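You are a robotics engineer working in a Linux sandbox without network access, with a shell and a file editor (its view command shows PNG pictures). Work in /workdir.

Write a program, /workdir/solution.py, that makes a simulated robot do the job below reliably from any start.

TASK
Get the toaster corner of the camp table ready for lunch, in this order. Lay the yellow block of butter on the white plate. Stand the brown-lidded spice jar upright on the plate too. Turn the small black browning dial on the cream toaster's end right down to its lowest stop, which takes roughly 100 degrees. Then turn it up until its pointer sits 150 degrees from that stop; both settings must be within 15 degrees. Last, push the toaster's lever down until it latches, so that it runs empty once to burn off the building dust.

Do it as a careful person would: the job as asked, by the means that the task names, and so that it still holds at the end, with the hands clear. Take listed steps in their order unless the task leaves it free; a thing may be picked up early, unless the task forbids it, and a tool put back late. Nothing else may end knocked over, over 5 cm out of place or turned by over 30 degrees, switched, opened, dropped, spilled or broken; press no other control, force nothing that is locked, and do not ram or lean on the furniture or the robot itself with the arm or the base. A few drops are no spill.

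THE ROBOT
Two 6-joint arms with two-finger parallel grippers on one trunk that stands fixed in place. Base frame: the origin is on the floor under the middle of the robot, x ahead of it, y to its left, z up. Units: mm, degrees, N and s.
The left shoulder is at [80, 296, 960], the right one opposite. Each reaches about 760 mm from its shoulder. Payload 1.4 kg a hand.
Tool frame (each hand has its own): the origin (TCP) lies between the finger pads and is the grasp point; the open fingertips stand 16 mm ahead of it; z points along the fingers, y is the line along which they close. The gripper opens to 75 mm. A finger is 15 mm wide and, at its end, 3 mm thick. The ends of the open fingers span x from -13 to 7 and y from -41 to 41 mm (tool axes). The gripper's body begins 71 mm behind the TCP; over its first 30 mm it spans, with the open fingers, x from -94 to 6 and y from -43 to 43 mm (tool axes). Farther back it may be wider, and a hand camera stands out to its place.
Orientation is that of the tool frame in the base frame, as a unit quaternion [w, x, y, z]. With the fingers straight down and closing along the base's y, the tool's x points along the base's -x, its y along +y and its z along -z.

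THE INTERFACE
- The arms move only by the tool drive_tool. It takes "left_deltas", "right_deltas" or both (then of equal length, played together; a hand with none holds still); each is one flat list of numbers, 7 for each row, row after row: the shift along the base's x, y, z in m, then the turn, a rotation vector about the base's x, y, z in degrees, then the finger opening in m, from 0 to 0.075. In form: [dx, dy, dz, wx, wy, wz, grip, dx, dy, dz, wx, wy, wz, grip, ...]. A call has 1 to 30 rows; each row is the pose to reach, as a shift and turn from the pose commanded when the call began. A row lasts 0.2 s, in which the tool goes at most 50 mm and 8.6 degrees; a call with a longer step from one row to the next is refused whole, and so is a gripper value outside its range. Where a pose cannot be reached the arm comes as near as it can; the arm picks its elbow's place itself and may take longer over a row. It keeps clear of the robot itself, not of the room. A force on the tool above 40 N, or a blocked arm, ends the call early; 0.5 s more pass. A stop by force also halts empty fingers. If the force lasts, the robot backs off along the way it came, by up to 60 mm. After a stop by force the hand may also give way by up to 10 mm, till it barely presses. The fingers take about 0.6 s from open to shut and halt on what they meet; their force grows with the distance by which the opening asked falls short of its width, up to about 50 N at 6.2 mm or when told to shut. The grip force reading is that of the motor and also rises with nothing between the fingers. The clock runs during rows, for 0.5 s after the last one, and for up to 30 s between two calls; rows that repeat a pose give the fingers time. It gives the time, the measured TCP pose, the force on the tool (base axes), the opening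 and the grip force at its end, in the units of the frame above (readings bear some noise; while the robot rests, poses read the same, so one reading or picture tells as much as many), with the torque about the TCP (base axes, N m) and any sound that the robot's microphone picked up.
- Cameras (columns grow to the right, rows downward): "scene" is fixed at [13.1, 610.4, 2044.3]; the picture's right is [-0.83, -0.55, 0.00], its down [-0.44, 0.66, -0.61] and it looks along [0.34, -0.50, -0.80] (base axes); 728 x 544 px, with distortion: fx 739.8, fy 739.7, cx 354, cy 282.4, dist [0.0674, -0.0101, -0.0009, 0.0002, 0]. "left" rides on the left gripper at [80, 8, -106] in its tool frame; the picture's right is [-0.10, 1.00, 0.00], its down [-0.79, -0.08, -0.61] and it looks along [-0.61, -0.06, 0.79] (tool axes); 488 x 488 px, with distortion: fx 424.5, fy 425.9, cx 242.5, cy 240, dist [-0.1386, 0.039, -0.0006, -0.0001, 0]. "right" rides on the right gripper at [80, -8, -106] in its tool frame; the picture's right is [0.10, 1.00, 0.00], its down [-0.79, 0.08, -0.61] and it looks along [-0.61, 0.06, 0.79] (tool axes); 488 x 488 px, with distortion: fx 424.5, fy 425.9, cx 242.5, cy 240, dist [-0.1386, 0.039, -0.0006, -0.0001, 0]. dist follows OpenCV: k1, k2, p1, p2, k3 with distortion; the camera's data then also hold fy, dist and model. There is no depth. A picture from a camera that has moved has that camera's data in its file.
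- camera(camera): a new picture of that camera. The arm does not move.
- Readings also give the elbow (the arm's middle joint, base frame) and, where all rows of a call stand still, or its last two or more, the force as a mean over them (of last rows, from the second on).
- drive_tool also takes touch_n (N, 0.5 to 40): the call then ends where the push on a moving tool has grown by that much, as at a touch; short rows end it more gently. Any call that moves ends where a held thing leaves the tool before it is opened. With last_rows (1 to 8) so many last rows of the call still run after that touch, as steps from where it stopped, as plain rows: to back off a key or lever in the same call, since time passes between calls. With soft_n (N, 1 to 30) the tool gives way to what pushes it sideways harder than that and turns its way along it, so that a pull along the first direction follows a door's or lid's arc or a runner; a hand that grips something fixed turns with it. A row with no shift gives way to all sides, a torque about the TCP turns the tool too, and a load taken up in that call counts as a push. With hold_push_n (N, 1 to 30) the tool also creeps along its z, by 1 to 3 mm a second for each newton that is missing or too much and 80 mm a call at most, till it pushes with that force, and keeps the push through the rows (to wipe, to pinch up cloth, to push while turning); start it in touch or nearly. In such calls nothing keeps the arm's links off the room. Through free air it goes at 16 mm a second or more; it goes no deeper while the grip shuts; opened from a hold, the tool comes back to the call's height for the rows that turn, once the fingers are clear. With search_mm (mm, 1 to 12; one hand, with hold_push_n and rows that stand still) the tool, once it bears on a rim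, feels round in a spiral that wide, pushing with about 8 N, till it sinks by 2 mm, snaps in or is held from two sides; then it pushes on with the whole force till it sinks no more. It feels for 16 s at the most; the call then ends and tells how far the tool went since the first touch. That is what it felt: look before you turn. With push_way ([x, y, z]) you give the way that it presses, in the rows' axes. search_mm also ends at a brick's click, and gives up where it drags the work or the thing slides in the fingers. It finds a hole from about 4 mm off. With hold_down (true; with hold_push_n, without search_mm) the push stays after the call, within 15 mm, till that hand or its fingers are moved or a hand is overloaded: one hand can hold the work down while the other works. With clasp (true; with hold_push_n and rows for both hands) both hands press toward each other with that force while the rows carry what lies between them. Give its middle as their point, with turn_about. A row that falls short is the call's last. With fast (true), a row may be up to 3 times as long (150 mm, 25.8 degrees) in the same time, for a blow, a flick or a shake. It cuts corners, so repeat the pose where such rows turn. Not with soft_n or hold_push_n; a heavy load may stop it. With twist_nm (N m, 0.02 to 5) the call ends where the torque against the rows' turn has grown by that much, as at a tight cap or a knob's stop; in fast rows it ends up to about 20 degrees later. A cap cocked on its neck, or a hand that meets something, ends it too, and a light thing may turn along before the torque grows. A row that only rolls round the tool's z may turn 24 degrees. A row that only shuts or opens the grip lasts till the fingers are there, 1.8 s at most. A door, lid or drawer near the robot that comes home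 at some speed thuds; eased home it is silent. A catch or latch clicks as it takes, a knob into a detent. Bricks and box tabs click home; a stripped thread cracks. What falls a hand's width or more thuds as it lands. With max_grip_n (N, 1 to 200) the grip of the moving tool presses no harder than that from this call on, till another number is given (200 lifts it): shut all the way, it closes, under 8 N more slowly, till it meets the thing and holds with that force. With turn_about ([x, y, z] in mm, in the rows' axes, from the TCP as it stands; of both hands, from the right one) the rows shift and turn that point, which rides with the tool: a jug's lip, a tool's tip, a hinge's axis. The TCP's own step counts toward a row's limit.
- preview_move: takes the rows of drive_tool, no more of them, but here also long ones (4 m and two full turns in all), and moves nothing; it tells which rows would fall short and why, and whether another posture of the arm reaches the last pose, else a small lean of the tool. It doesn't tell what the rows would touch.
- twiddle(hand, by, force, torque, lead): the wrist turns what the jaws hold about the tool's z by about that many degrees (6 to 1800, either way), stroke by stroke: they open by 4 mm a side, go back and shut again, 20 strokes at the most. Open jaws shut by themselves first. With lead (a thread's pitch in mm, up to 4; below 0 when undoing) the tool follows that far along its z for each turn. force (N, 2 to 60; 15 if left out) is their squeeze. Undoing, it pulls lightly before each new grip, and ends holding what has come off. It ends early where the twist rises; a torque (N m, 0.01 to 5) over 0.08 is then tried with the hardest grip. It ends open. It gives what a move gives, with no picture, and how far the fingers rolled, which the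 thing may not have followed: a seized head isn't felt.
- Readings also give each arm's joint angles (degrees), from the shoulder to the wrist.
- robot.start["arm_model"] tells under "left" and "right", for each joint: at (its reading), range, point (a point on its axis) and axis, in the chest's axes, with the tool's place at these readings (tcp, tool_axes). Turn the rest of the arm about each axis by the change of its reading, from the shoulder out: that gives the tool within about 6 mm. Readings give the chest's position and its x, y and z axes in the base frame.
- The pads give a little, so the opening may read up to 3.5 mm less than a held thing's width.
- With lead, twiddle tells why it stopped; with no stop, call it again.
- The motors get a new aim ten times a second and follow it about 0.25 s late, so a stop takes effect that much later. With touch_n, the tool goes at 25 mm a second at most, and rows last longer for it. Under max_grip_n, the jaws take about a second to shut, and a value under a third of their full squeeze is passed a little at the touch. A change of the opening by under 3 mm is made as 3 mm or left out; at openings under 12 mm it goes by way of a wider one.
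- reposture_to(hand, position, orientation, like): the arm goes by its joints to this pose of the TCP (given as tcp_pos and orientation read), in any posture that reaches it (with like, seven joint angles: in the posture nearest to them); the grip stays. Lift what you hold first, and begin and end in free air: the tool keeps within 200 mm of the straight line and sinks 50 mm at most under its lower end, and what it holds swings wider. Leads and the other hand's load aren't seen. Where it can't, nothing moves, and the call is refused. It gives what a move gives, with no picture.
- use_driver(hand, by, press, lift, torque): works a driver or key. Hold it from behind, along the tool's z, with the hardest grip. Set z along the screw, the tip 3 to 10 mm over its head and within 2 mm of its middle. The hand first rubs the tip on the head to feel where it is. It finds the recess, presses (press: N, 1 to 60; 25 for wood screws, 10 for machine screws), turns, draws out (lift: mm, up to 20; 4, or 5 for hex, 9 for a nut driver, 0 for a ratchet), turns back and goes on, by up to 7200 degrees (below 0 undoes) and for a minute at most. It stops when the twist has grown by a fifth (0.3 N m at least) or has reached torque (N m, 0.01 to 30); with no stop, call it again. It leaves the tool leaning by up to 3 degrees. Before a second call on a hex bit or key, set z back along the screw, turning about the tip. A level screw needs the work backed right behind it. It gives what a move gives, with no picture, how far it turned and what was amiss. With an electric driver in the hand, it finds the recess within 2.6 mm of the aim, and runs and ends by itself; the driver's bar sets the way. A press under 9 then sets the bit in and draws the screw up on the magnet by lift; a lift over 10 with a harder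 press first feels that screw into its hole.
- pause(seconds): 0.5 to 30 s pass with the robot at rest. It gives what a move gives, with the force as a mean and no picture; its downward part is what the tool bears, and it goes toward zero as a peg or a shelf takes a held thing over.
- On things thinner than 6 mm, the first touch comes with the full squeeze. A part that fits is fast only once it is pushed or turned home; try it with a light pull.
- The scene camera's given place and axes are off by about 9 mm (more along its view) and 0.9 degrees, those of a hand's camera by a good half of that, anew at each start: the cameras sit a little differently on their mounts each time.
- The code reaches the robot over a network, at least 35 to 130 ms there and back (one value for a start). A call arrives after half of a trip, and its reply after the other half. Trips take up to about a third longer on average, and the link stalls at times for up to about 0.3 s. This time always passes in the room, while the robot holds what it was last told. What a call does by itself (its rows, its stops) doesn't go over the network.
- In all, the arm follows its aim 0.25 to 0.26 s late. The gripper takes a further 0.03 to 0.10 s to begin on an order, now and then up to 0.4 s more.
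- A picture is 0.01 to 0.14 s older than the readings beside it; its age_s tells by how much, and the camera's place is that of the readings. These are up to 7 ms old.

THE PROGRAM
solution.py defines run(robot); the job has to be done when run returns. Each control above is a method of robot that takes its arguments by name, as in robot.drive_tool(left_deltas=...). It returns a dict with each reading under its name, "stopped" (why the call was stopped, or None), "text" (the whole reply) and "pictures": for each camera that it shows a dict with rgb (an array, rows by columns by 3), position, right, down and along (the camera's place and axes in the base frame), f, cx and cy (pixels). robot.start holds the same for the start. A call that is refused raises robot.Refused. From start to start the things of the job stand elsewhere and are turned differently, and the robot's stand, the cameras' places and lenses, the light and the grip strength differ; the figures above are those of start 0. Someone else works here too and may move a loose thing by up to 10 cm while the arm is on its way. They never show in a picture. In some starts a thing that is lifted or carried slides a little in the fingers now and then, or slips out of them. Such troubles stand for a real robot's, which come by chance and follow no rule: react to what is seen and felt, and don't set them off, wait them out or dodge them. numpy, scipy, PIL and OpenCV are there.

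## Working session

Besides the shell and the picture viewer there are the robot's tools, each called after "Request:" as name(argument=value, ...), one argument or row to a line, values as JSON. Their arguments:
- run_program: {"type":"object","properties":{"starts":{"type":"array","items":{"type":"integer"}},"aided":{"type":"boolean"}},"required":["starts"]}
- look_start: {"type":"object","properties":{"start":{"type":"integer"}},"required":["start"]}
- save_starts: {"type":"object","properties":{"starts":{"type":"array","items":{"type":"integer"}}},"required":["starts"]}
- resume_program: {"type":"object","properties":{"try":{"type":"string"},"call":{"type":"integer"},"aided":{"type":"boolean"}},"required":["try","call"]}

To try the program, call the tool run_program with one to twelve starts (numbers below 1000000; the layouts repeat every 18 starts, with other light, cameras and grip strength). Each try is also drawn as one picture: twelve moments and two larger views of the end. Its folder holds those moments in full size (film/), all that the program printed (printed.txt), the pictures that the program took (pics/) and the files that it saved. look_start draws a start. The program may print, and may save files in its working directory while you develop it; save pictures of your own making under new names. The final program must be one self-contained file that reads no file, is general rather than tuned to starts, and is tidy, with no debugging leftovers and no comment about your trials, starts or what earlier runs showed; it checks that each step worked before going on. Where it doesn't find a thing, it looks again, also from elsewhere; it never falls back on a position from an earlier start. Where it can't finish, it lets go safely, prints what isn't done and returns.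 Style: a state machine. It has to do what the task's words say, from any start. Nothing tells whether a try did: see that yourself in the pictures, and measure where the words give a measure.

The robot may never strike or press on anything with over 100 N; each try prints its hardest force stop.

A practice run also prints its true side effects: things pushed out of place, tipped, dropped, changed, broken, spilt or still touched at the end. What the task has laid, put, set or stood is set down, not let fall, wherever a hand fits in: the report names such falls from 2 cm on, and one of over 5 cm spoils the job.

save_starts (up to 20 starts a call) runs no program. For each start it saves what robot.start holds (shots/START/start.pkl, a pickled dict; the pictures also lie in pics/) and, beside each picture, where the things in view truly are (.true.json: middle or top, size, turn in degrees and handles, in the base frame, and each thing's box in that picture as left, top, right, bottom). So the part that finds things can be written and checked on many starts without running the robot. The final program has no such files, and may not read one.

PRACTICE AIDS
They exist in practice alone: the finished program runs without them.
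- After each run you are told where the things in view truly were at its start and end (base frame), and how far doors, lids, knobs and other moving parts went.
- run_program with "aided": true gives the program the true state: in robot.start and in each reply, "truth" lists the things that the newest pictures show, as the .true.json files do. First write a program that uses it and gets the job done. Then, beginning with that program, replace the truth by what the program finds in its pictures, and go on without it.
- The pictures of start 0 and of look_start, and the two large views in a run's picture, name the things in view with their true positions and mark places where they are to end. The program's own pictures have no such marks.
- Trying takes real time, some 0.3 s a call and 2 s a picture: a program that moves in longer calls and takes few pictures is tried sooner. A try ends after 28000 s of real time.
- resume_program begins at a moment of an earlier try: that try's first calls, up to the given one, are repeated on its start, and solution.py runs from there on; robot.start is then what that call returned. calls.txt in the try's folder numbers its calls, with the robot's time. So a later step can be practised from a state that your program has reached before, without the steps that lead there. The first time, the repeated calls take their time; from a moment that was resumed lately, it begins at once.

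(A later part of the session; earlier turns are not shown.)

View /workdir/dev/m0.png

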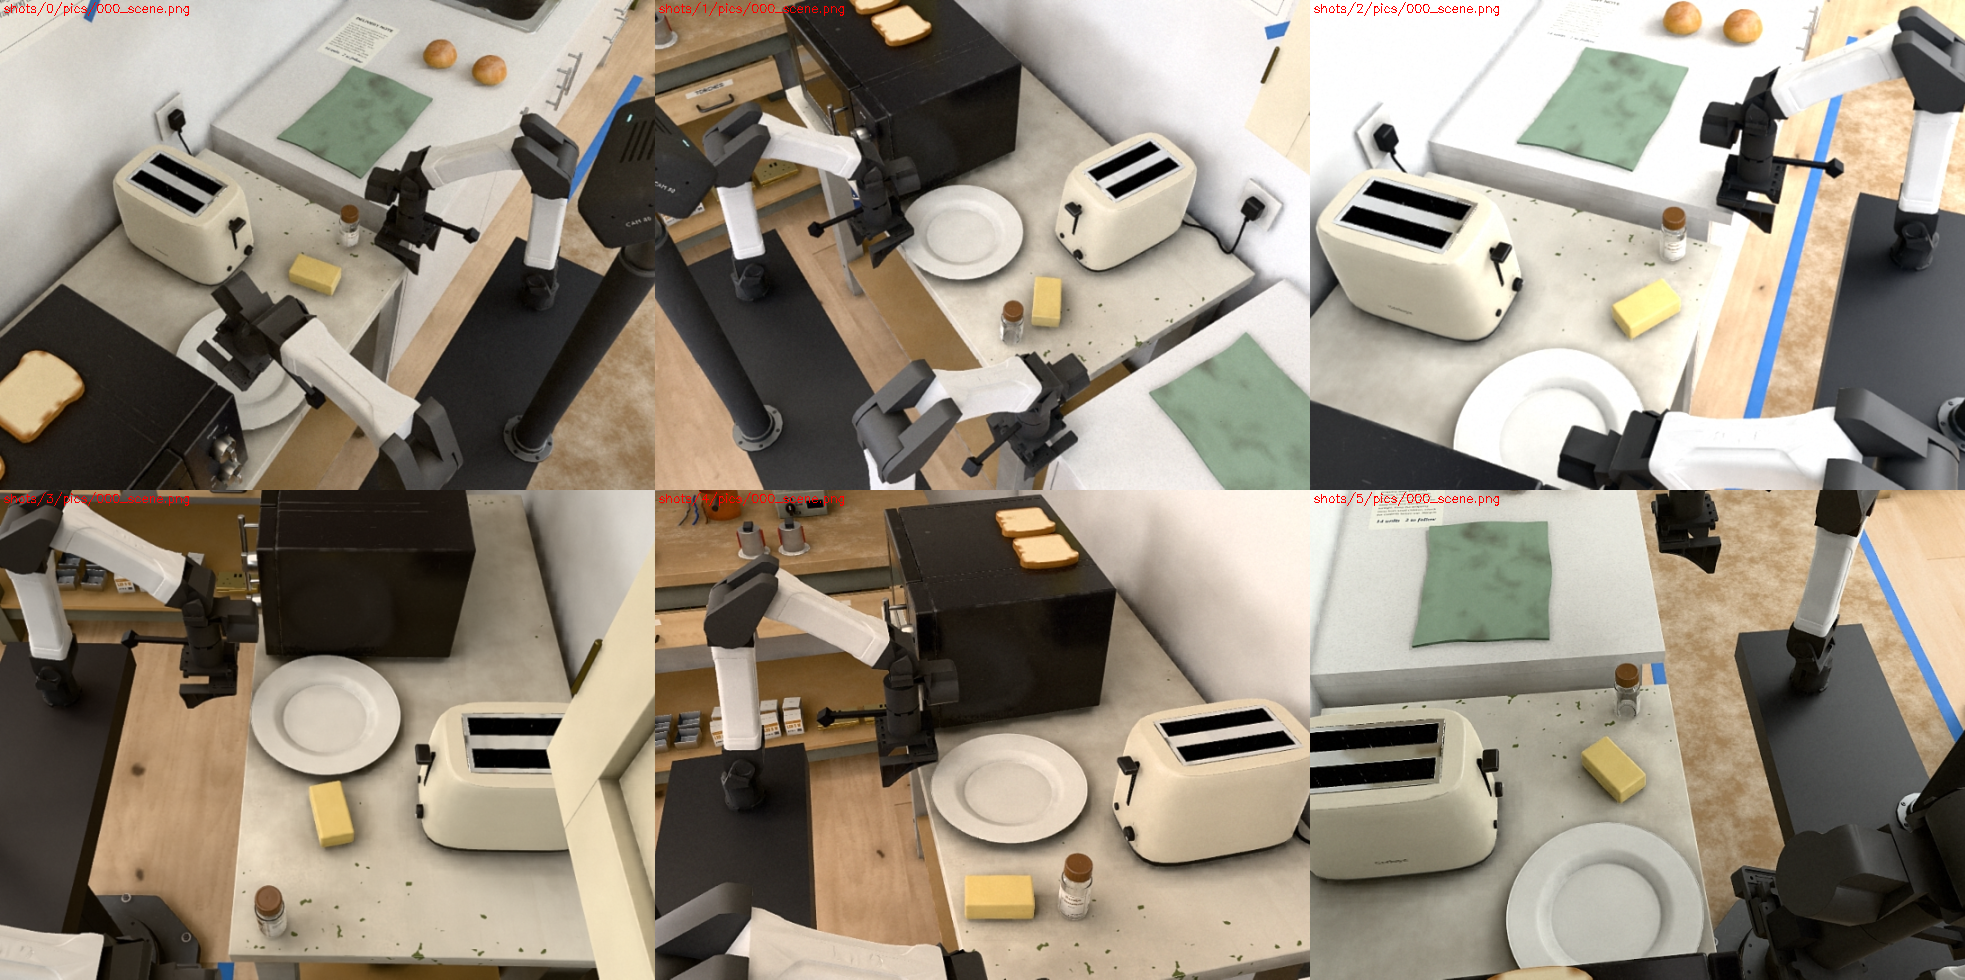

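View /workdir/dev/m1.png

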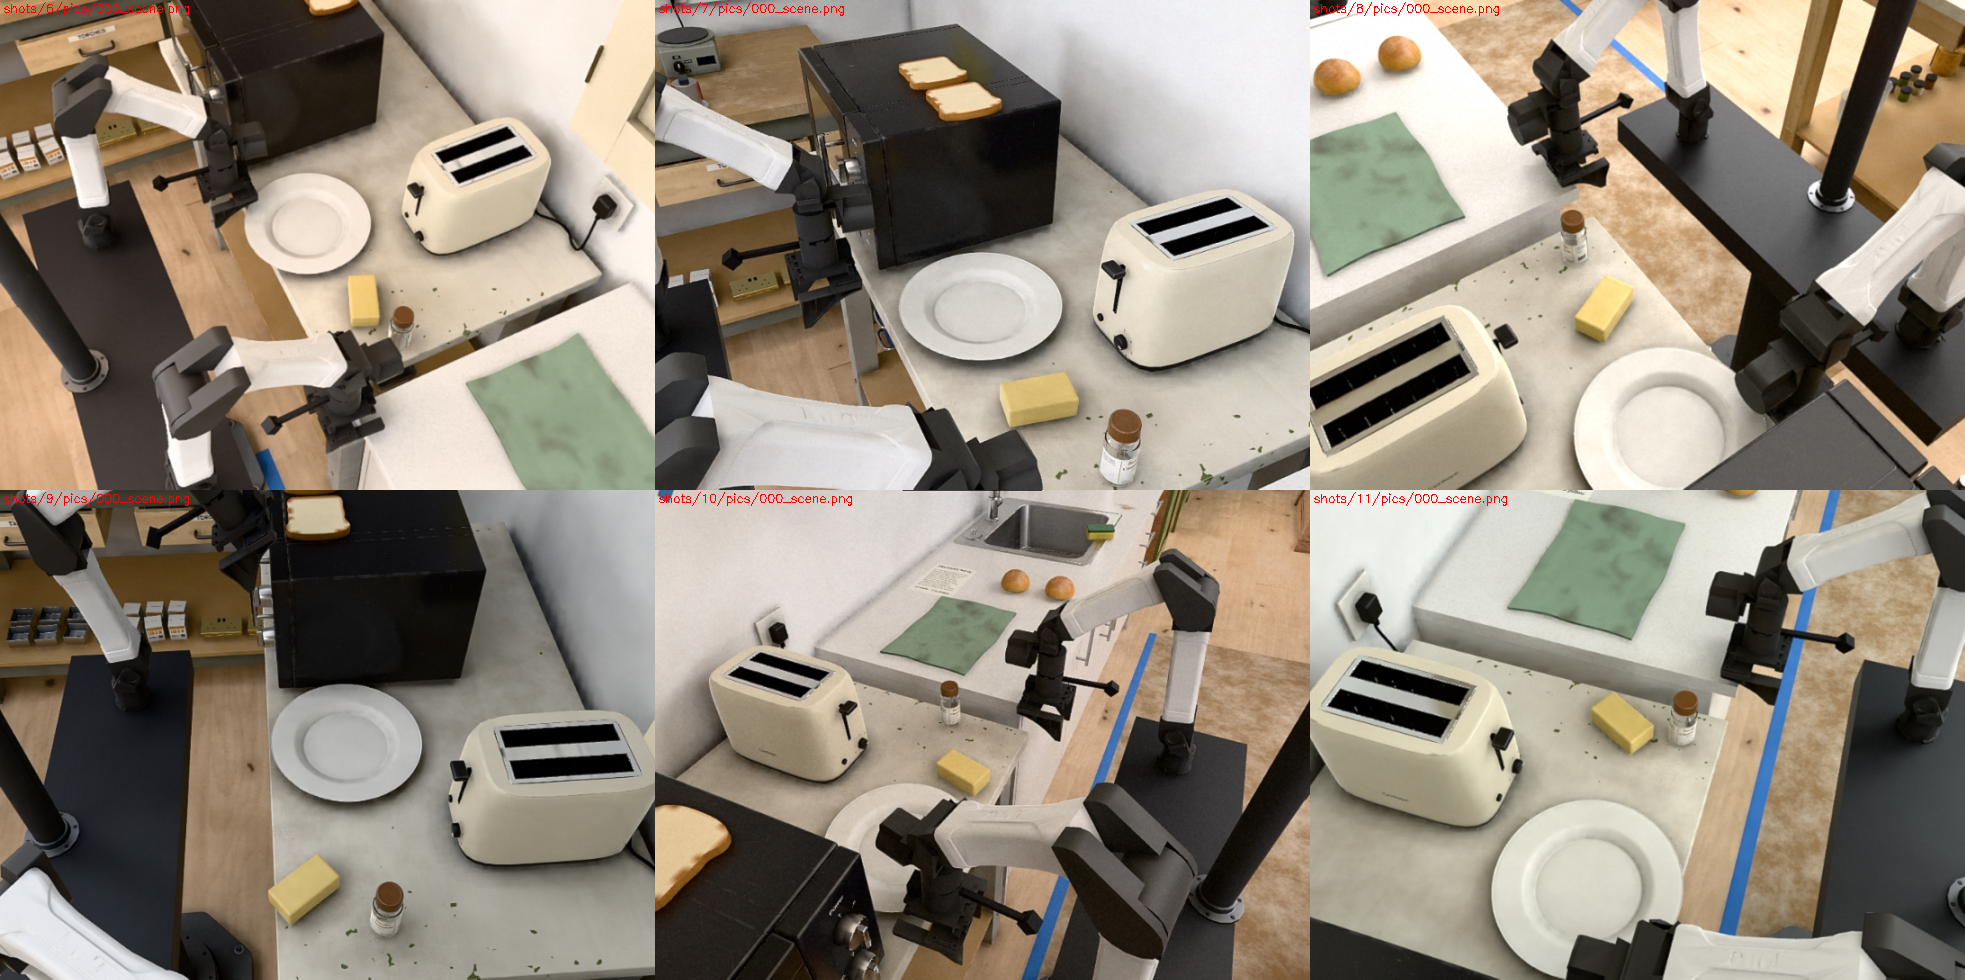

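View /workdir/dev/m2.png

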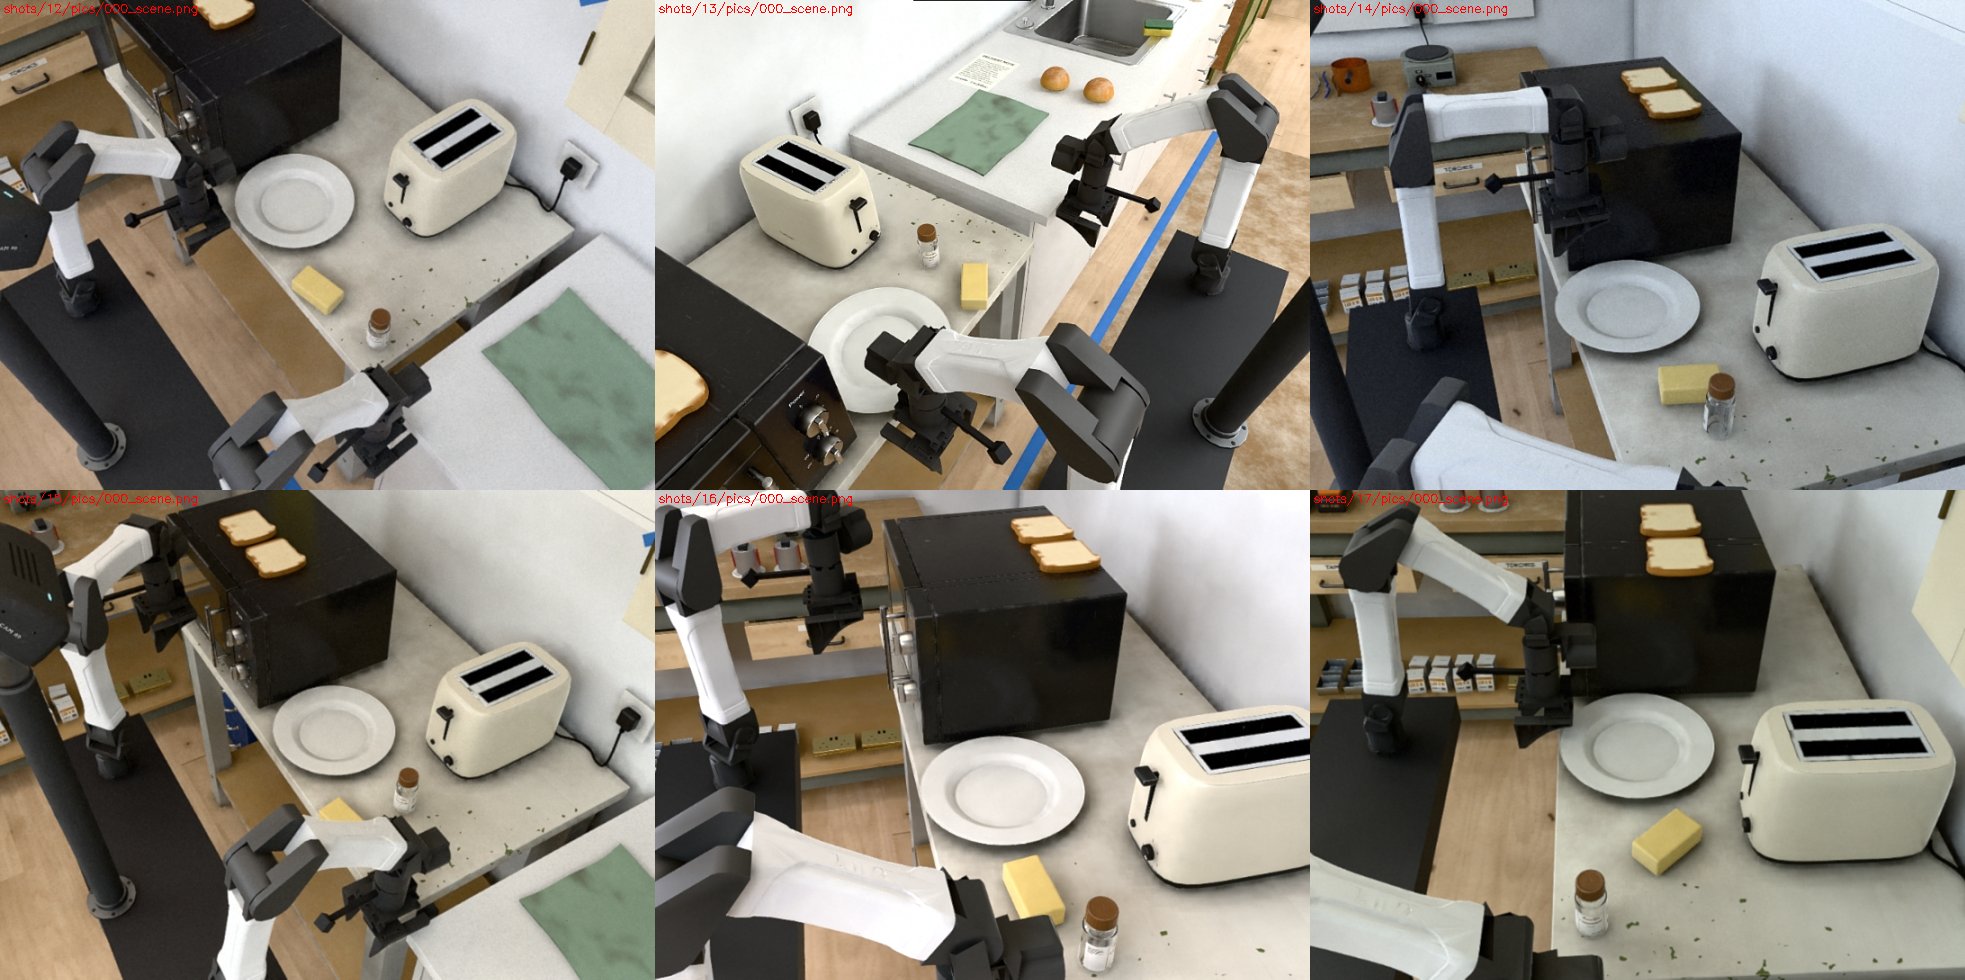

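```bash
cd /workdir; cat > dev/kin0.py <<'E'
import pickle, numpy as np
np.set_printoptions(precision=2,suppress=True,linewidth=160)
for s in [0,1,5,14,15]:
    d=pickle.load(open(f'shots/{s}/start.pkl','rb'))
    for h in ['left','right']:
        m=d['arm_model'][h]; P=np.array(m['point']);A=np.array(m['axis']);T=np.array(m['tcp']);X=np.array(m['tool_axes'])
        n=A[1]
        # wrist point
        a5,a6=A[5],A[6]
        M=np.array([a5,-a6]).T; t=np.linalg.lstsq(M,P[6]-P[5],rcond=None)[0]; W=P[5]+a5*t[0]; W2=P[6]+a6*t[1]
        dd=np.cross(n,a5)
        rad=np.cross(n,[0,0,1])
        up=P[3]-P[1]; fo=P[4]-P[3]
        ang=lambda v: np.degrees(np.arctan2(-v[2],v@rad))
        dl=W-P[4]
        print(s,h,m['at'],'L',np.linalg.norm(up).round(1),np.linalg.norm(fo).round(1),'W-J4',np.array([dl@dd,dl@a5,dl@n]),'gap',np.linalg.norm(W-W2).round(2),'tcp-W',X@(T-W),
          'angs',np.array([np.degrees(np.arctan2(rad[1],rad[0])),ang(up)-m['at'][1],ang(fo)-ang(up)-m['at'][3],ang(dl)-ang(fo)-m['at'][4]]), 'z.n',np.degrees(np.arcsin(X[2]@n)).round(2),'x.a5',np.degrees(np.arctan2(X[1]@a5,X[0]@a5)).round(2))
E
python3 dev/kin0.py
python3 - <<'E'
import cv2
a=cv2.imread('/workdir/shots/4/pics/000_scene.png')[60:360,40:340]
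b=cv2.imread('/workdir/shots/7/pics/000_scene.png')[100:400,20:320]
c=cv2.imread('/workdir/shots/13/pics/000_scene.png')[244:544,180:480]
d=cv2.imread('/workdir/shots/7/pics/000_scene.png')[180:480,428:728]
import numpy as np
f=lambda i:cv2.resize((255*(i/255.)**0.55).astype('uint8'),None,fx=2.6,fy=2.6,interpolation=cv2.INTER_CUBIC)
cv2.imwrite('/workdir/dev/v.png',np.vstack([np.hstack([f(a),f(b)]),np.hstack([f(c),f(d)])]))
E
```

```text
0 left [11.05, -2.08, 0.0, 94.97, 57.15, 88.89, 11.39] L 264.0 252.2 W-J4 [74.03  0.04  0.05] gap 0.01 tcp-W [ 43.96  -0.05 166.26] angs [-11.05 -90.   -13.77  13.74] z.n -1.11 x.a5 -168.61
0 right [11.45, 7.69, 0.0, 118.61, 53.4, 89.76, 10.96] L 264.0 252.2 W-J4 [-73.91  -0.07  -0.02] gap 0.05 tcp-W [ 43.99   0.04 166.31] angs [ 11.45 -90.   -13.75  13.7 ] z.n 0.24 x.a5 -10.96
1 left [10.95, 7.61, 0.0, 118.76, 53.56, 89.71, 10.91] L 264.0 252.3 W-J4 [73.95 -0.    0.01] gap 0.01 tcp-W [ 44.04   0.02 166.34] angs [-10.95 -90.   -13.76  13.76] z.n -0.28 x.a5 -169.09
1 right [-0.27, 7.98, 0.0, 118.39, 53.74, 90.46, -0.18] L 264.0 252.2 W-J4 [-74.02  -0.02  -0.01] gap 0.01 tcp-W [ 44.04   0.07 166.28] angs [ -0.28 -89.99 -13.78  13.76] z.n -0.46 x.a5 0.18
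5 left [0.31, -9.57, 0.0, 73.71, 87.03, 89.81, 0.33] L 264.0 252.3 W-J4 [74.02 -0.01  0.09] gap 0.02 tcp-W [ 44.01  -0.05 166.34] angs [ -0.32 -90.   -13.76  13.79] z.n -0.19 x.a5 -179.67
5 right [-36.19, 1.34, 0.0, 90.74, 87.59, 90.53, -35.9] L 264.0 252.3 W-J4 [-74.03   0.02  -0.04] gap 0.06 tcp-W [ 43.96   0.04 166.31] angs [-36.19 -90.02 -13.74  13.79] z.n -0.53 x.a5 35.9
14 left [0.31, 4.9, 0.0, 87.42, 87.71, 90.31, -0.21] L 264.0 252.2 W-J4 [74.08 -0.03  0.02] gap 0.0 tcp-W [ 44.03  -0.   166.26] angs [ -0.32 -89.99 -13.79  13.81] z.n 0.3 x.a5 179.79
14 right [-36.23, 1.36, 0.0, 90.71, 87.54, 89.7, -35.97] L 264.0 252.3 W-J4 [-74.07   0.08  -0.01] gap 0.06 tcp-W [ 43.97  -0.07 166.27] angs [-36.23 -89.99 -13.79  13.84] z.n 0.3 x.a5 35.97
15 left [-36.2, 1.4, 0.0, 90.77, 87.66, 90.09, -35.89] L 264.0 252.3 W-J4 [74.01 -0.05 -0.02] gap 0.01 tcp-W [ 44.     0.05 166.32] angs [ 36.2  -90.   -13.76  13.8 ] z.n 0.09 x.a5 144.11
15 right [-0.06, 7.8, 0.0, 118.25, 53.21, 89.56, -0.32] L 264.0 252.3 W-J4 [-74.02   0.01   0.04] gap 0.01 tcp-W [ 43.99   0.   166.24] angs [ -0.06 -90.01 -13.75  13.76] z.n 0.44 x.a5 0.32
```

View /workdir/dev/v.png

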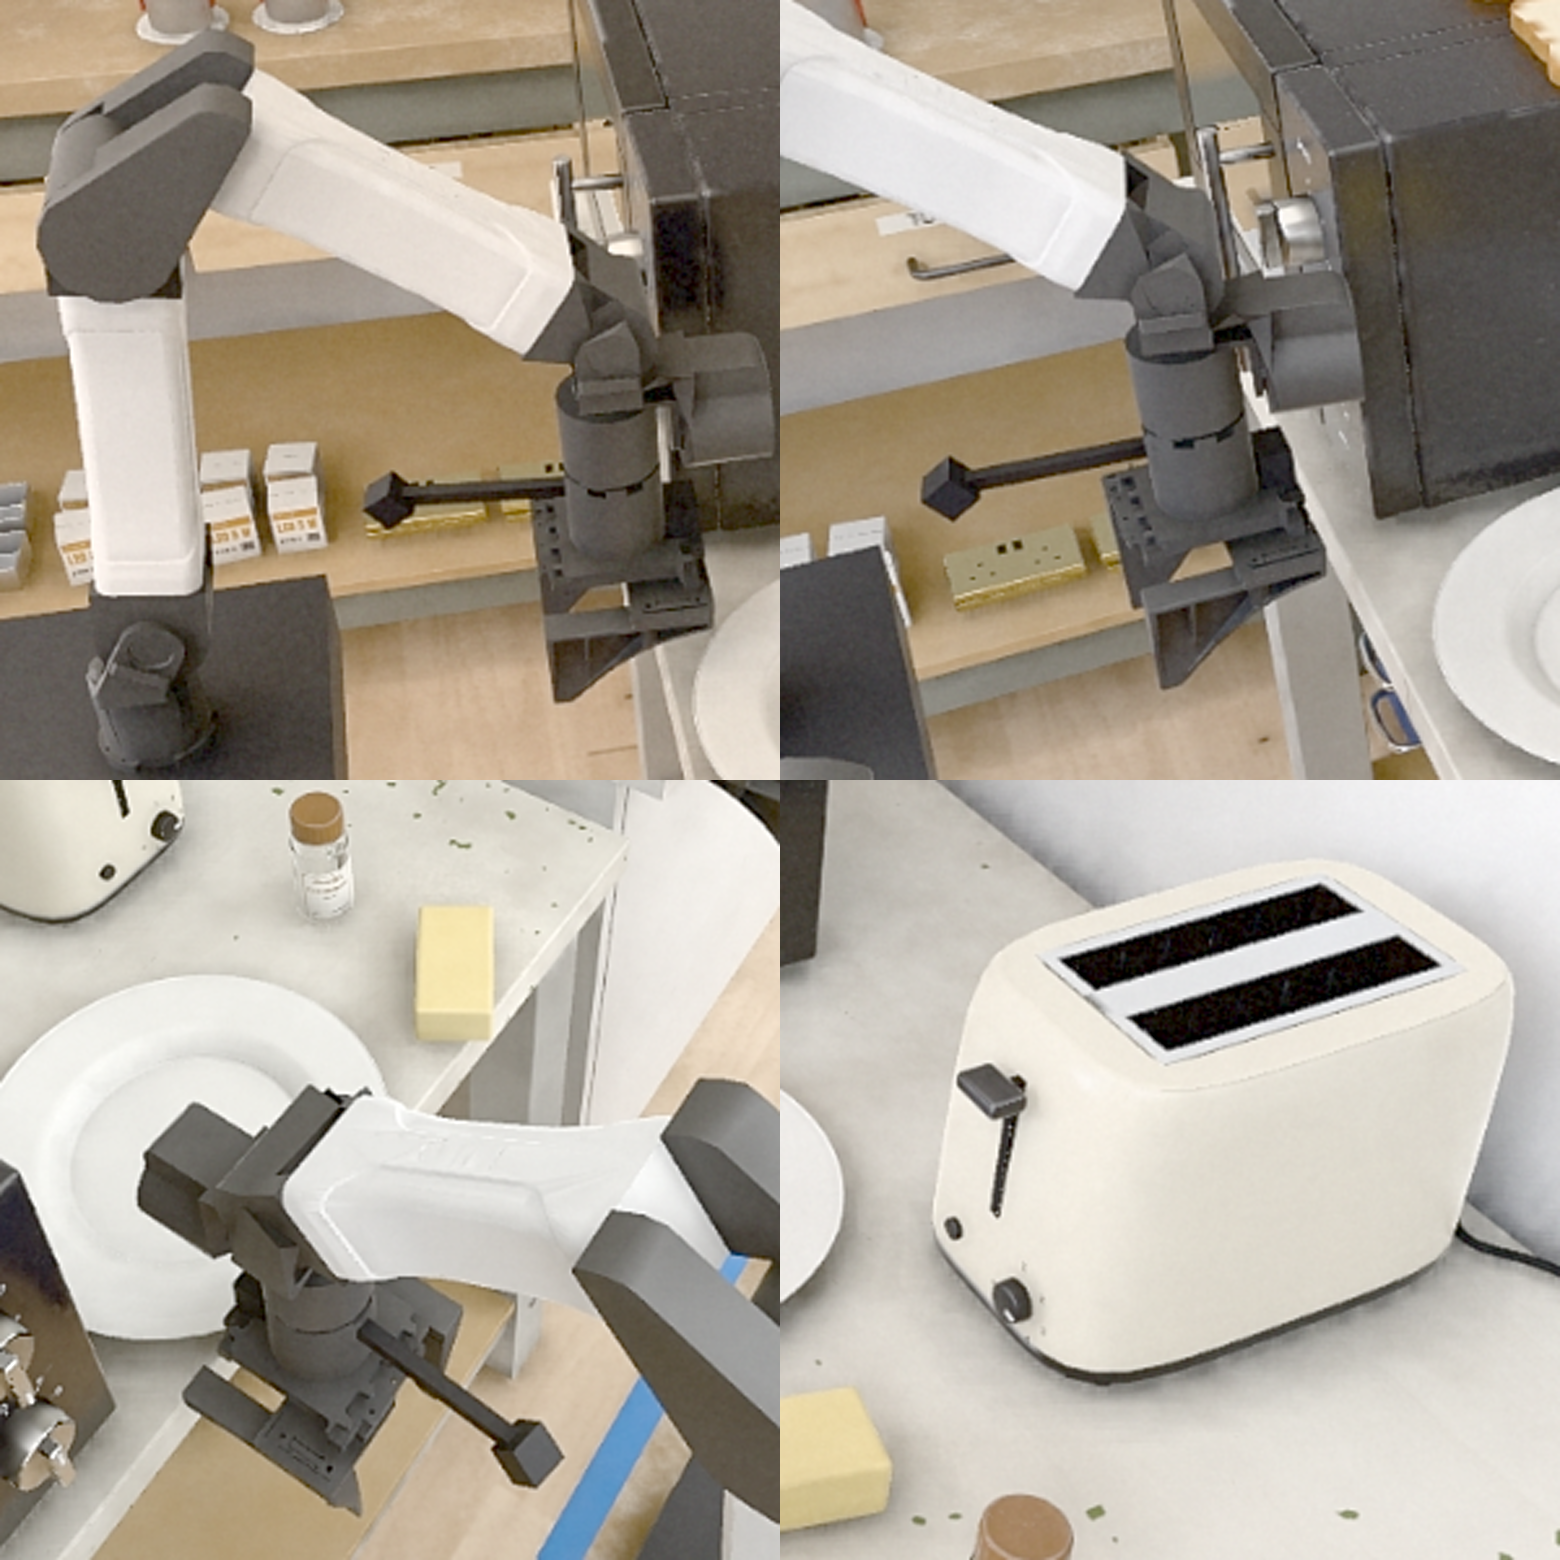

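```bash
cd /workdir; cat > dev/kin.py <<'E'
import numpy as np
from scipy.spatial.transform import Rotation as Rot
SIDE={'right':1.0,'left':-1.0}
LIM=np.array([[-148,173],[-88,118],[2,175],[-88,88],[2,178],[-118,118]],float)
def base(h): return np.array([60.0,-300.0*SIDE[h],960.0])
def fk(h,q,links=False):
    s=SIDE[h]; q=np.radians(q); psi=s*q[0]
    rad=np.array([np.cos(psi),np.sin(psi),0]); n=np.array([-rad[1],rad[0],0])
    d=lambda a: rad*np.cos(a)-np.array([0,0,np.sin(a)])
    a1=q[1]-np.pi/2; a2=a1+q[2]-np.radians(13.76); a3=a1+q[2]+q[3]
    sh=base(h)+20*rad; el=sh+264*d(a1); wr=el+252.2*d(a2); W=wr+74*d(a3)
    b=-s*(q[4]-np.pi/2); z=d(a3)*np.cos(b)+n*np.sin(b); u=np.cross(n,d(a3))
    x=u*np.cos(s*q[5])+np.cross(z,u)*np.sin(s*q[5])
    p=W+166.3*z+44*x; R=np.column_stack([x,np.cross(z,x),z])
    return (p,R,(sh,el,wr,W,u)) if links else (p,R)
def ik(h,p,R):
    s=SIDE[h]; x,z=R[:,0],R[:,2]
    W=p-166.3*z-44*x-base(h); psi=np.arctan2(W[1],W[0])
    rad=np.array([np.cos(psi),np.sin(psi),0]); n=np.array([-rad[1],rad[0],0])
    b=np.arcsin(z@n); a3=np.arctan2(-z[2],z@rad)
    d=rad*np.cos(a3)-np.array([0,0,np.sin(a3)]); u=np.cross(n,d)
    roll=np.arctan2(x@np.cross(z,u),x@u)
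    r=W@rad-20-74*np.cos(a3); v=-W[2]-74*np.sin(a3); L=np.hypot(r,v)
    c=(L*L-264**2-252.2**2)/(2*264*252.2)
    if abs(c)>1: return None,516.2-L
    e=np.arccos(c); a1=np.arctan2(v,r)-np.arctan2(252.2*np.sin(e),264+252.2*c)
    q3=e+np.radians(13.76)
    q=np.degrees([s*psi,a1+np.pi/2,q3,a3-a1-q3,np.pi/2-s*b,s*roll])
    if (q<LIM[:,0]).any() or (q>LIM[:,1]).any(): return None,516.2-L
    return q,516.2-L
def hand(yaw,pitch,roll=0):
    """tool z heading yaw, pitch below level; roll about base-horizontal heading"""
    R0=np.array([[0,0,1],[0,1,0],[-1,0,0]],float)
    return (Rot.from_euler('ZY',[yaw,pitch],degrees=True).as_matrix()@R0)@Rot.from_euler('z',roll,degrees=True).as_matrix()
def cone(alpha,theta):
    return Rot.from_euler('x',theta,degrees=True).as_matrix()@hand(0,alpha)
if __name__=='__main__':
    np.set_printoptions(precision=1,suppress=True,linewidth=200)
    print(fk('left',[11.05,-2.08,94.97,57.15,88.89,11.39])); print(fk('right',[11.45,7.69,118.61,53.4,89.76,10.96]))
    print(ik('left',*fk('left',[11.05,-2.08,94.97,57.15,78.89,31.39])))
    for h in ['right','left']:
      for P in [(611,-80),(611,20),(661,20),(711,-80),(711,20)]:
        print(h,P,'theta:',list(range(-90,91,15)))
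        for al in [15,20,25,30,35,40,45,50,60]:
            row=[]
            for th in range(-90,91,15):
                R=cone(al,th); p=np.array([*P,918.])-R[:,2]*8
                q,m=ik(h,p,R); row.append('%4d'%m+(' ' if q is not None else '*'))
            print('  ',al,''.join(row))
E
python3 dev/kin.py
```

```text
(array([ 392. ,  223. , 1041.8]), array([[-0.9,  0. ,  0.5],
       [-0. ,  1. , -0.1],
       [-0.5, -0.1, -0.9]]))
(array([ 299.6, -242.2,  884.5]), array([[-1., -0.,  0.],
       [-0.,  1.,  0.],
       [-0.,  0., -1.]]))
(array([11. , -2.1, 95. , 57.2, 78.9, 31.4]), np.float64(124.21822628041144))
right (611, -80) theta: [-90, -75, -60, -45, -30, -15, 0, 15, 30, 45, 60, 75, 90]
   15  108  111  115  121  128  138  149  161  172  182  189  193  191 
   20   93   96   99  104  112  123  135  149  163  175  184  189  187 
   25   78   80   81   85   93  105  120  136  152  166  177  183  182 
   30   62   63   61   64   73   86  103  121  139  155  168  176  175 
   35   47   43   37   41   51   66   85  104  124  143  158  166  166 
   40   31   18   10   16   29   46   65   86  108  128  145  155  155 
   45   16  -14* -18*  -8*   6   25   46   68   91  112  131  143  144 
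   50    0* -57* -48* -34* -16*   3   25   49   72   95  115  130  131 
   60 -176*-135*-105* -83* -61* -38* -14*   9   33   57   80   99  103 
right (611, 20) theta: [-90, -75, -60, -45, -30, -15, 0, 15, 30, 45, 60, 75, 90]
   15   41   44   49   55   65   78   92  108  123  136  145  150  150 
   20   26   28   31   37   48   62   79   98  116  131  143  150  149 
   25   10   11   11   16   28   45   65   86  107  125  139  147  147 
   30   -4*  -9* -12*  -6*   7   26   48   72   96  117  133  142  143 
   35  -20* -35* -40* -31* -14*   7   31   57   83  107  125  136  136 
   40  -36* -74* -71* -57* -37* -13*  13   41   69   95  116  128  129 
   45 -199*-121*-103* -83* -59* -33*  -4*  25   54   82  104  118  120 
   50 -213*-163*-133*-108* -82* -53* -23*   7   38   67   91  107  109 
   60 -242*-217*-184*-154*-124* -93* -61* -28*   3   34   61   81   85 
right (661, 20) theta: [-90, -75, -60, -45, -30, -15, 0, 15, 30, 45, 60, 75, 90]
   15    5    8   13   19   28   40   53   68   81   93  102  107  106 
   20   -9*  -6*  -3*   2   12   25   41   58   74   89   99  105  105 
   25  -24* -23* -22* -17*  -6*   8   26   46   65   82   95  102  102 
   30  -40* -42* -44* -39* -26*  -9*  10   32   54   73   88   97   97 
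   35  -55* -64* -70* -63* -48* -29*  -6*  17   41   63   80   90   90 
   40  -71* -95* -99* -88* -71* -49* -24*   1   27   51   70   81   82 
   45  -86*-137*-130*-114* -93* -69* -43* -15*  11   37   58   71   73 
   50 -249*-183*-161*-139*-116* -90* -62* -33*  -4*  22   45   60   62 
   60 -278*-248*-215*-187*-159*-130*-101* -70* -40* -11*  14   33   37 
right (711, -80) theta: [-90, -75, -60, -45, -30, -15, 0, 15, 30, 45, 60, 75, 90]
   15   26   29   32   37   44   52   61   71   80   88   94   97   96 
   20   12   15   18   22   29   37   48   60   71   81   89   92   91 
   25   -2*   0    1    5   11   21   33   46   60   72   81   86   85 
   30  -17* -16* -17* -14*  -7*   3   17   32   47   61   72   78   77 
   35  -32* -34* -37* -35* -27* -15*   0*  15   32   48   60   68   68 
   40  -48* -54* -61* -58* -49* -36* -19*  -1*  16   33   48   57   57 
   45  -63* -79* -87* -83* -72* -57* -39* -20*  -1*  17   33   44   45 
   50  -79*-111*-116*-108* -94* -78* -59* -40* -19*   0*  18   30   32 
   60 -257*-193*-174*-158*-140*-121*-101* -80* -59* -38* -17*   0*   4 
right (711, 20) theta: [-90, -75, -60, -45, -30, -15, 0, 15, 30, 45, 60, 75, 90]
   15  -31* -28* -24* -18*  -9*   0   13   26   39   50   58   62   62 
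   20  -46* -44* -40* -35* -25* -13*   0   16   31   45   55   60   60 
   25  -61* -60* -58* -53* -43* -30* -13*   4   22   37   49   56   56 
   30  -77* -77* -79* -74* -63* -48* -29*  -9*  10   28   42   50   51 
   35  -93* -98*-103* -98* -85* -67* -46* -24*  -2*  18   34   43   44 
   40 -108*-124*-130*-122*-107* -87* -64* -40* -16*   5   23   34   35 
   45 -124*-160*-160*-148*-129*-107* -83* -57* -32*  -8*  11   24   25 
   50 -287*-204*-191*-173*-152*-128*-102* -75* -48* -23*  -1*  12   14 
   60 -316*-279*-247*-222*-196*-169*-142*-113* -85* -57* -33* -15* -11*
left (611, -80) theta: [-90, -75, -60, -45, -30, -15, 0, 15, 30, 45, 60, 75, 90]
   15  117  117  111  100   86   69   52   36   22   11    4    0   -2*
   20  118  118  111   97   80   60   40   20    4   -7* -14* -16* -18*
   25  117  117  108   92   72   49   25    3  -15* -29* -36* -35* -34*
   30  115  114  104   86   62   36   10  -15* -37* -54* -63* -58* -49*
   35  110  109   97   77   51   22   -6* -34* -59* -80* -93* -93* -65*
   40  104  103   89   67   38    7  -23* -54* -82*-106*-126*-141* -80*
   45   96   94   79   55   25   -7* -41* -73*-104*-132*-158*-188*-243*
   50   87   85   68   42   10  -24* -59* -93*-126*-156*-186*-221*-257*
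   60   65   61   41   11  -22* -58* -95*-131*-166*-200*-233*-265*-285*
left (611, 20) theta: [-90, -75, -60, -45, -30, -15, 0, 15, 30, 45, 60, 75, 90]
   15  169  169  165  156  144  131  117  103   92   83   77   72   69 
   20  167  168  162  151  137  120  104   88   75   65   60   57   54 
   25  163  164  157  144  127  108   88   71   56   45   40   40   38 
   30  158  158  150  134  115   94   72   52   35   23   18   21   23 
   35  151  151  141  123  102   78   54   32   13    0*  -7*  -1*   7 
   40  142  141  130  111   87   61   36   12   -9* -26* -37* -33*  -7*
   45  132  131  117   96   71   44   17   -8* -32* -52* -68* -76* -23*
   50  120  119  103   80   54   26   -2* -29* -54* -77* -98*-122*-186*
   60   94   91   71   45   17  -11* -41* -70* -98*-125*-152*-185*-215*
left (661, 20) theta: [-90, -75, -60, -45, -30, -15, 0, 15, 30, 45, 60, 75, 90]
   15  124  124  120  112  101   89   76   64   53   45   39   35   31 
   20  121  122  116  107   93   78   63   49   37   28   23   19   17 
   25  117  117  111   99   83   66   48   32   19    9    4    3    1 
   30  111  111  103   89   71   52   32   14   -1* -11* -16* -14* -13*
   35  103  103   94   78   58   36   14   -5* -22* -35* -40* -34* -29*
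   40   94   93   83   65   43   19   -3* -25* -44* -59* -67* -61* -44*
   45   84   82   70   50   27    2  -22* -46* -67* -85* -97* -97* -60*
   50   72   70   56   34    9  -16* -42* -67* -90*-110*-127*-141*-223*
   60   46   42   23    0* -27* -54* -82*-108*-134*-159*-184*-215*-252*
left (711, -80) theta: [-90, -75, -60, -45, -30, -15, 0, 15, 30, 45, 60, 75, 90]
   15   34   34   29   19    7   -6* -21* -35* -47* -57* -64* -68* -71*
   20   33   33   27   15    0  -16* -33* -50* -64* -74* -81* -84* -86*
   25   31   31   23   10   -7* -27* -47* -66* -82* -94*-100*-101*-102*
   30   27   26   17    2  -17* -40* -63* -84*-103*-116*-122*-120*-117*
   35   21   20   10   -7* -29* -54* -79*-103*-124*-140*-148*-143*-133*
   40   14   13    1  -18* -42* -69* -97*-123*-147*-166*-178*-175*-148*
   45    5    3   -9* -31* -57* -86*-115*-143*-169*-191*-209*-219*-164*
   50   -4*  -6* -21* -45* -73*-103*-134*-163*-191*-217*-240*-265*-327*
   60  -27* -31* -50* -77*-107*-139*-172*-204*-234*-264*-293*-327*-356*
left (711, 20) theta: [-90, -75, -60, -45, -30, -15, 0, 15, 30, 45, 60, 75, 90]
   15   78   78   74   67   57   46   34   23   13    5    0*  -4*  -7*
   20   74   75   70   61   49   35   21    8   -2* -10* -15* -19* -21*
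   25   70   70   64   53   39   23    7   -7* -20* -28* -33* -34* -36*
   30   63   63   56   43   27    9   -9* -25* -39* -49* -53* -51* -52*
   35   55   55   46   32   13   -6* -26* -45* -60* -71* -75* -71* -67*
   40   46   45   35   18   -1* -23* -45* -65* -82* -95*-101* -94* -83*
   45   35   34   22    4  -17* -41* -64* -86*-105*-120*-129*-124* -99*
   50   23   21    8  -12* -35* -59* -83*-107*-128*-146*-159*-165*-114*
   60   -2*  -7* -24* -48* -73* -98*-124*-149*-173*-195*-217*-246*-292*
```

```bash
cd /workdir; sed '/^if __name__/,$d' dev/kin.py > dev/kin_lib.py; cat > dev/lib.py <<'E'
import pickle, cv2
def pose(r,h):
    w,x,y,z=r[h+'_orientation']; return np.array(r[h+'_tcp_pos'],float),Rot.from_quat([x,y,z,w]).as_matrix()
class B:
    def __init__(s,robot):
        s.robot=robot; s.r=robot.start; s.grip={'left':.075,'right':.075}; s.log=[]
    def go(s,h,p,R,grip=None,step=35,dstep=7,hold=0,**kw):
        p0,R0=pose(s.r,h); dp=np.array(p,float)-p0; w=Rot.from_matrix(R@R0.T).as_rotvec(degrees=True)
        if grip is not None: s.grip[h]=grip
        n=max(1,int(np.ceil(max(np.linalg.norm(dp)/step,np.linalg.norm(w)/dstep))))
        rows=[]
        for i in list(range(1,n+1))+[n]*hold: rows+=[*(dp*i/n/1000),*(w*i/n),s.grip[h]]
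        s.r=s.robot.drive_tool(**{h+'_deltas':[float(v) for v in rows]},**kw)
        p1,R1=pose(s.r,h)
        print('go',h,np.round(p),'err',np.round(p1-p,1),np.round(Rot.from_matrix(R1@R.T).as_rotvec(degrees=True),1),'F',s.r[h+'_wrist_force'],'T',s.r[h+'_ft_torque'],'open',s.r[h+'_opening'],s.r[h+'_finger_force'],'stop',s.r['stopped'],'t',s.r['time'],list(s.r.get('pictures',{})))
        return s.r
    def shot(s,cam,tag=''):
        r=s.robot.camera(camera=cam); s.log.append(dict(tag=tag,cam=cam,pic=r['pictures'][cam],r={k:v for k,v in r.items() if k!='pictures'},last={k:v for k,v in s.r.items() if k!='pictures'})); return r
    def save(s): pickle.dump(s.log,open('log.pkl','wb'))
E
cat > dev/e1.py <<'E'
def run(robot):
    b=B(robot)
    p,R=pose(b.r,'right')
    r=b.go('right',[280,-300,1030],R); print(r['text']); print(r.keys())
    b.go('left',[280,300,1030],pose(b.r,'left')[1])
    r=b.shot('right'); print(r['text']); print(r.keys())
    # right hand in front, left camera looks at it from the side
    b.go('right',[400,-120,1120],hand(0,60))
    b.go('left',[380,170,1120],hand(-80,45))
    b.shot('left','side open')
    b.go('right',[400,-120,1120],hand(0,60),grip=0,hold=4)
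    b.shot('left','side shut'); b.shot('right','shut')
    b.go('right',[400,-120,1120],hand(0,60,-80),grip=0.075)
    b.shot('left','roll -80')
    b.go('right',[400,-120,1120],hand(0,60,0))
    b.go('right',[400,-120,1120],hand(0,60,80))
    b.shot('left','roll 80')
    b.go('right',[400,-120,1120],hand(0,60,0))
    b.go('left',[250,300,1050],hand(0,80))
    b.go('right',[500,-40,1040],hand(0,45))
    b.shot('right','far')
    b.go('right',[590,0,980],hand(0,45))
    b.shot('right','mid')
    b.go('right',[610,20,940],cone(38,20))
    b.shot('right','near')
    b.go('right',[625,20,925],cone(35,45),grip=0.04)
    b.shot('right','nearer'); b.shot('scene')
    b.save()
E
cat dev/kin_lib.py dev/lib.py dev/e1.py > solution.py
```

```text
(no output)
```

Request:
run_program(
  starts=[2],
  aided=true,
)

```text
start 2: the program ran to its end; ended at 31 s after 25 calls; force stops 0; side effects: butter is still touched; picture: runs/002_start2/film.png
truly, at the start (base frame, mm): butter middle [453.0, -17.0, 898.0], turned -126.0 degrees; dinner plate middle [510.0, 230.0, 892.0], turned 180.0 degrees; spice jar middle [451.0, -152.0, 930.0], turned -156.0 degrees; toaster browning dial middle [662.0, 20.0, 918.0], turned to 100.0 degrees (shut 0.0, open 250.0); toaster lever middle [771.0, 50.0, 1006.0], slid to -0.0 (shut 0.0, open 76.0); lid middle [451.0, -152.0, 974.0], turned -156.0 degrees; green hand towel middle [689.0, -472.0, 913.0], its own corners [[818.0, -299.0, 913.0], [576.0, -296.0, 913.0], [567.0, -637.0, 913.0], [810.0, -640.0, 913.0]], 100% lying open; toaster cancel button middle [665.0, 80.0, 918.0], slid to -0.0 (shut 0.0, open 2.0)
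truly, at the end (base frame, mm): butter middle [468.0, 1.0, 897.0], turned -128.0 degrees; dinner plate middle [510.0, 230.0, 892.0], turned 180.0 degrees; spice jar middle [451.0, -152.0, 930.0], turned -156.0 degrees; toaster browning dial middle [662.0, 20.0, 918.0], turned to 100.0 degrees (shut 0.0, open 250.0); toaster lever middle [771.0, 50.0, 1006.0], slid to -0.0 (shut 0.0, open 76.0); toaster cancel button middle [665.0, 80.0, 918.0], slid to -0.0 (shut 0.0, open 2.0); toaster middle [802.0, 50.0, 975.0], turned -90.0 degrees; lid middle [451.0, -152.0, 974.0], turned -156.0 degrees; toaster cord middle [959.0, -93.0, 908.0]; toaster plug middle [978.0, -130.0, 1020.0], turned -90.0 degrees
truly, parts that move: toaster browning dial turns from 0 (shut) to 250 (open) degrees: 100 at the start, 100 to 100 on the way, 100 at the end; toaster lever slides from 0 (shut) to 76 (open) mm: -0 at the start, -0 to -0 on the way, -0 at the end; toaster cancel button slides from 0 (shut) to 2 (open) mm: -0 at the start, -0 to -0 on the way, -0 at the end
t_elbow: [76.1, -300.0, 1224.1]
right joints allow a turn about the tool's z of: [110.0, -110.0]
chest position: [0.0, -0.1, 960.1]
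chest axes: [[1.0, 0.0, 0.0], [0.0, 1.0, 0.0], [0.0, 0.0, 1.0]]
dict_keys(['stopped', 'text', 'time', 'left_tcp_pos', 'left_orientation', 'left_wrist_force', 'left_ft_torque', 'left_opening', 'left_finger_force', 'left_joint angles', 'left_elbow', 'right_tcp_pos', 'right_orientation', 'right_wrist_force', 'right_ft_torque', 'right_opening', 'right_finger_force', 'right_joint angles', 'right_elbow', "right joints allow a turn about the tool's z of", 'chest position', 'chest axes', 'truth', 'pictures'])
go left [ 280  300 1030] err [-0.5 -0.2 -3.3] [ 0.   0.7 -0.1] F [-0.4, 0.0, -2.8] T [-0.01, -0.06, -0.01] open 75.0 0.0 stop None t 3.1 []
taken
dict_keys(['stopped', 'text', 'taken', 'truth', 'pictures'])
go right [ 400 -120 1120] err [-2.3 -1.1  5.4] [ 0.4 -0.7  0.1] F [5.1, 3.2, 5.8] T [0.06, 0.07, 0.05] open 75.0 0.0 stop None t 5.3 []
go left [ 380  170 1120] err [0.3 2.  3.5] [-0.1 -0.5  0.6] F [-5.2, -0.8, -6.3] T [0.02, -0.07, 0.09] open 75.0 0.0 stop None t 8.4 []
go right [ 400 -120 1120] err [ 0.  -0.3  1.3] [ 0.  -0.2 -0.1] F [-2.0, -1.6, -1.4] T [0.06, 0.0, 0.0] open 0.0 35.2 stop None t 10.1 []
go right [ 400 -120 1120] err [ 2.7  2.1 -5.2] [-0.3  0.2 -0.3] F [5.5, 5.2, 6.2] T [-0.02, 0.05, -0.03] open 74.6 0.0 stop None t 13.2 []
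go right [ 400 -120 1120] err [ 1.2  1.1 -1.4] [-1.3  0.2  0.5] F [3.1, 2.3, 1.5] T [-0.04, -0.07, 0.0] open 74.6 0.1 stop None t 16.2 []
go right [ 400 -120 1120] err [-0.6 -0.9  2. ] [-0.5  0.2 -0.6] F [3.2, 2.3, 3.7] T [-0.05, 0.03, 0.05] open 74.6 0.1 stop None t 19.1 []
go right [ 400 -120 1120] err [-1.7 -1.3  3. ] [ 1.2  0.1 -0.6] F [-7.0, -3.9, -8.0] T [0.07, -0.03, -0.05] open 74.6 0.1 stop None t 22.4 []
go left [ 250  300 1050] err [ 1.9 -2.3 -0.2] [-1.2 -0.4 -1. ] F [2.9, -0.9, 2.3] T [-0.02, 0.0, -0.03] open 75.0 0.1 stop None t 25.5 []
go right [ 500  -40 1040] err [ 0.3 -2.5  6.1] [ 0.4 -0.2 -0.1] F [-0.1, -0.5, 1.9] T [0.0, 0.13, -0.02] open 74.6 0.1 stop None t 27.1 []
go right [590   0 980] err [-3.9  2.9  4.5] [ 0.3 -1.2  0.1] F [-7.2, -4.7, -0.3] T [0.05, -0.11, -0.1] open 74.6 0.0 stop None t 28.6 []
go right [610  20 940] err [ -0.3  -0.5 -19.4] [-2.5  2.2  0.6] F [7.4, 5.9, 0.8] T [-0.1, 0.01, 0.01] open 74.6 0.1 stop None t 29.9 []
go right [625  20 925] err [ 2.5  3.6 24.5] [ 3.4 -1.7  0. ] F [5.9, 2.3, 4.4] T [-0.17, 0.67, 0.11] open 39.5 0.1 stop None t 31.3 []
```

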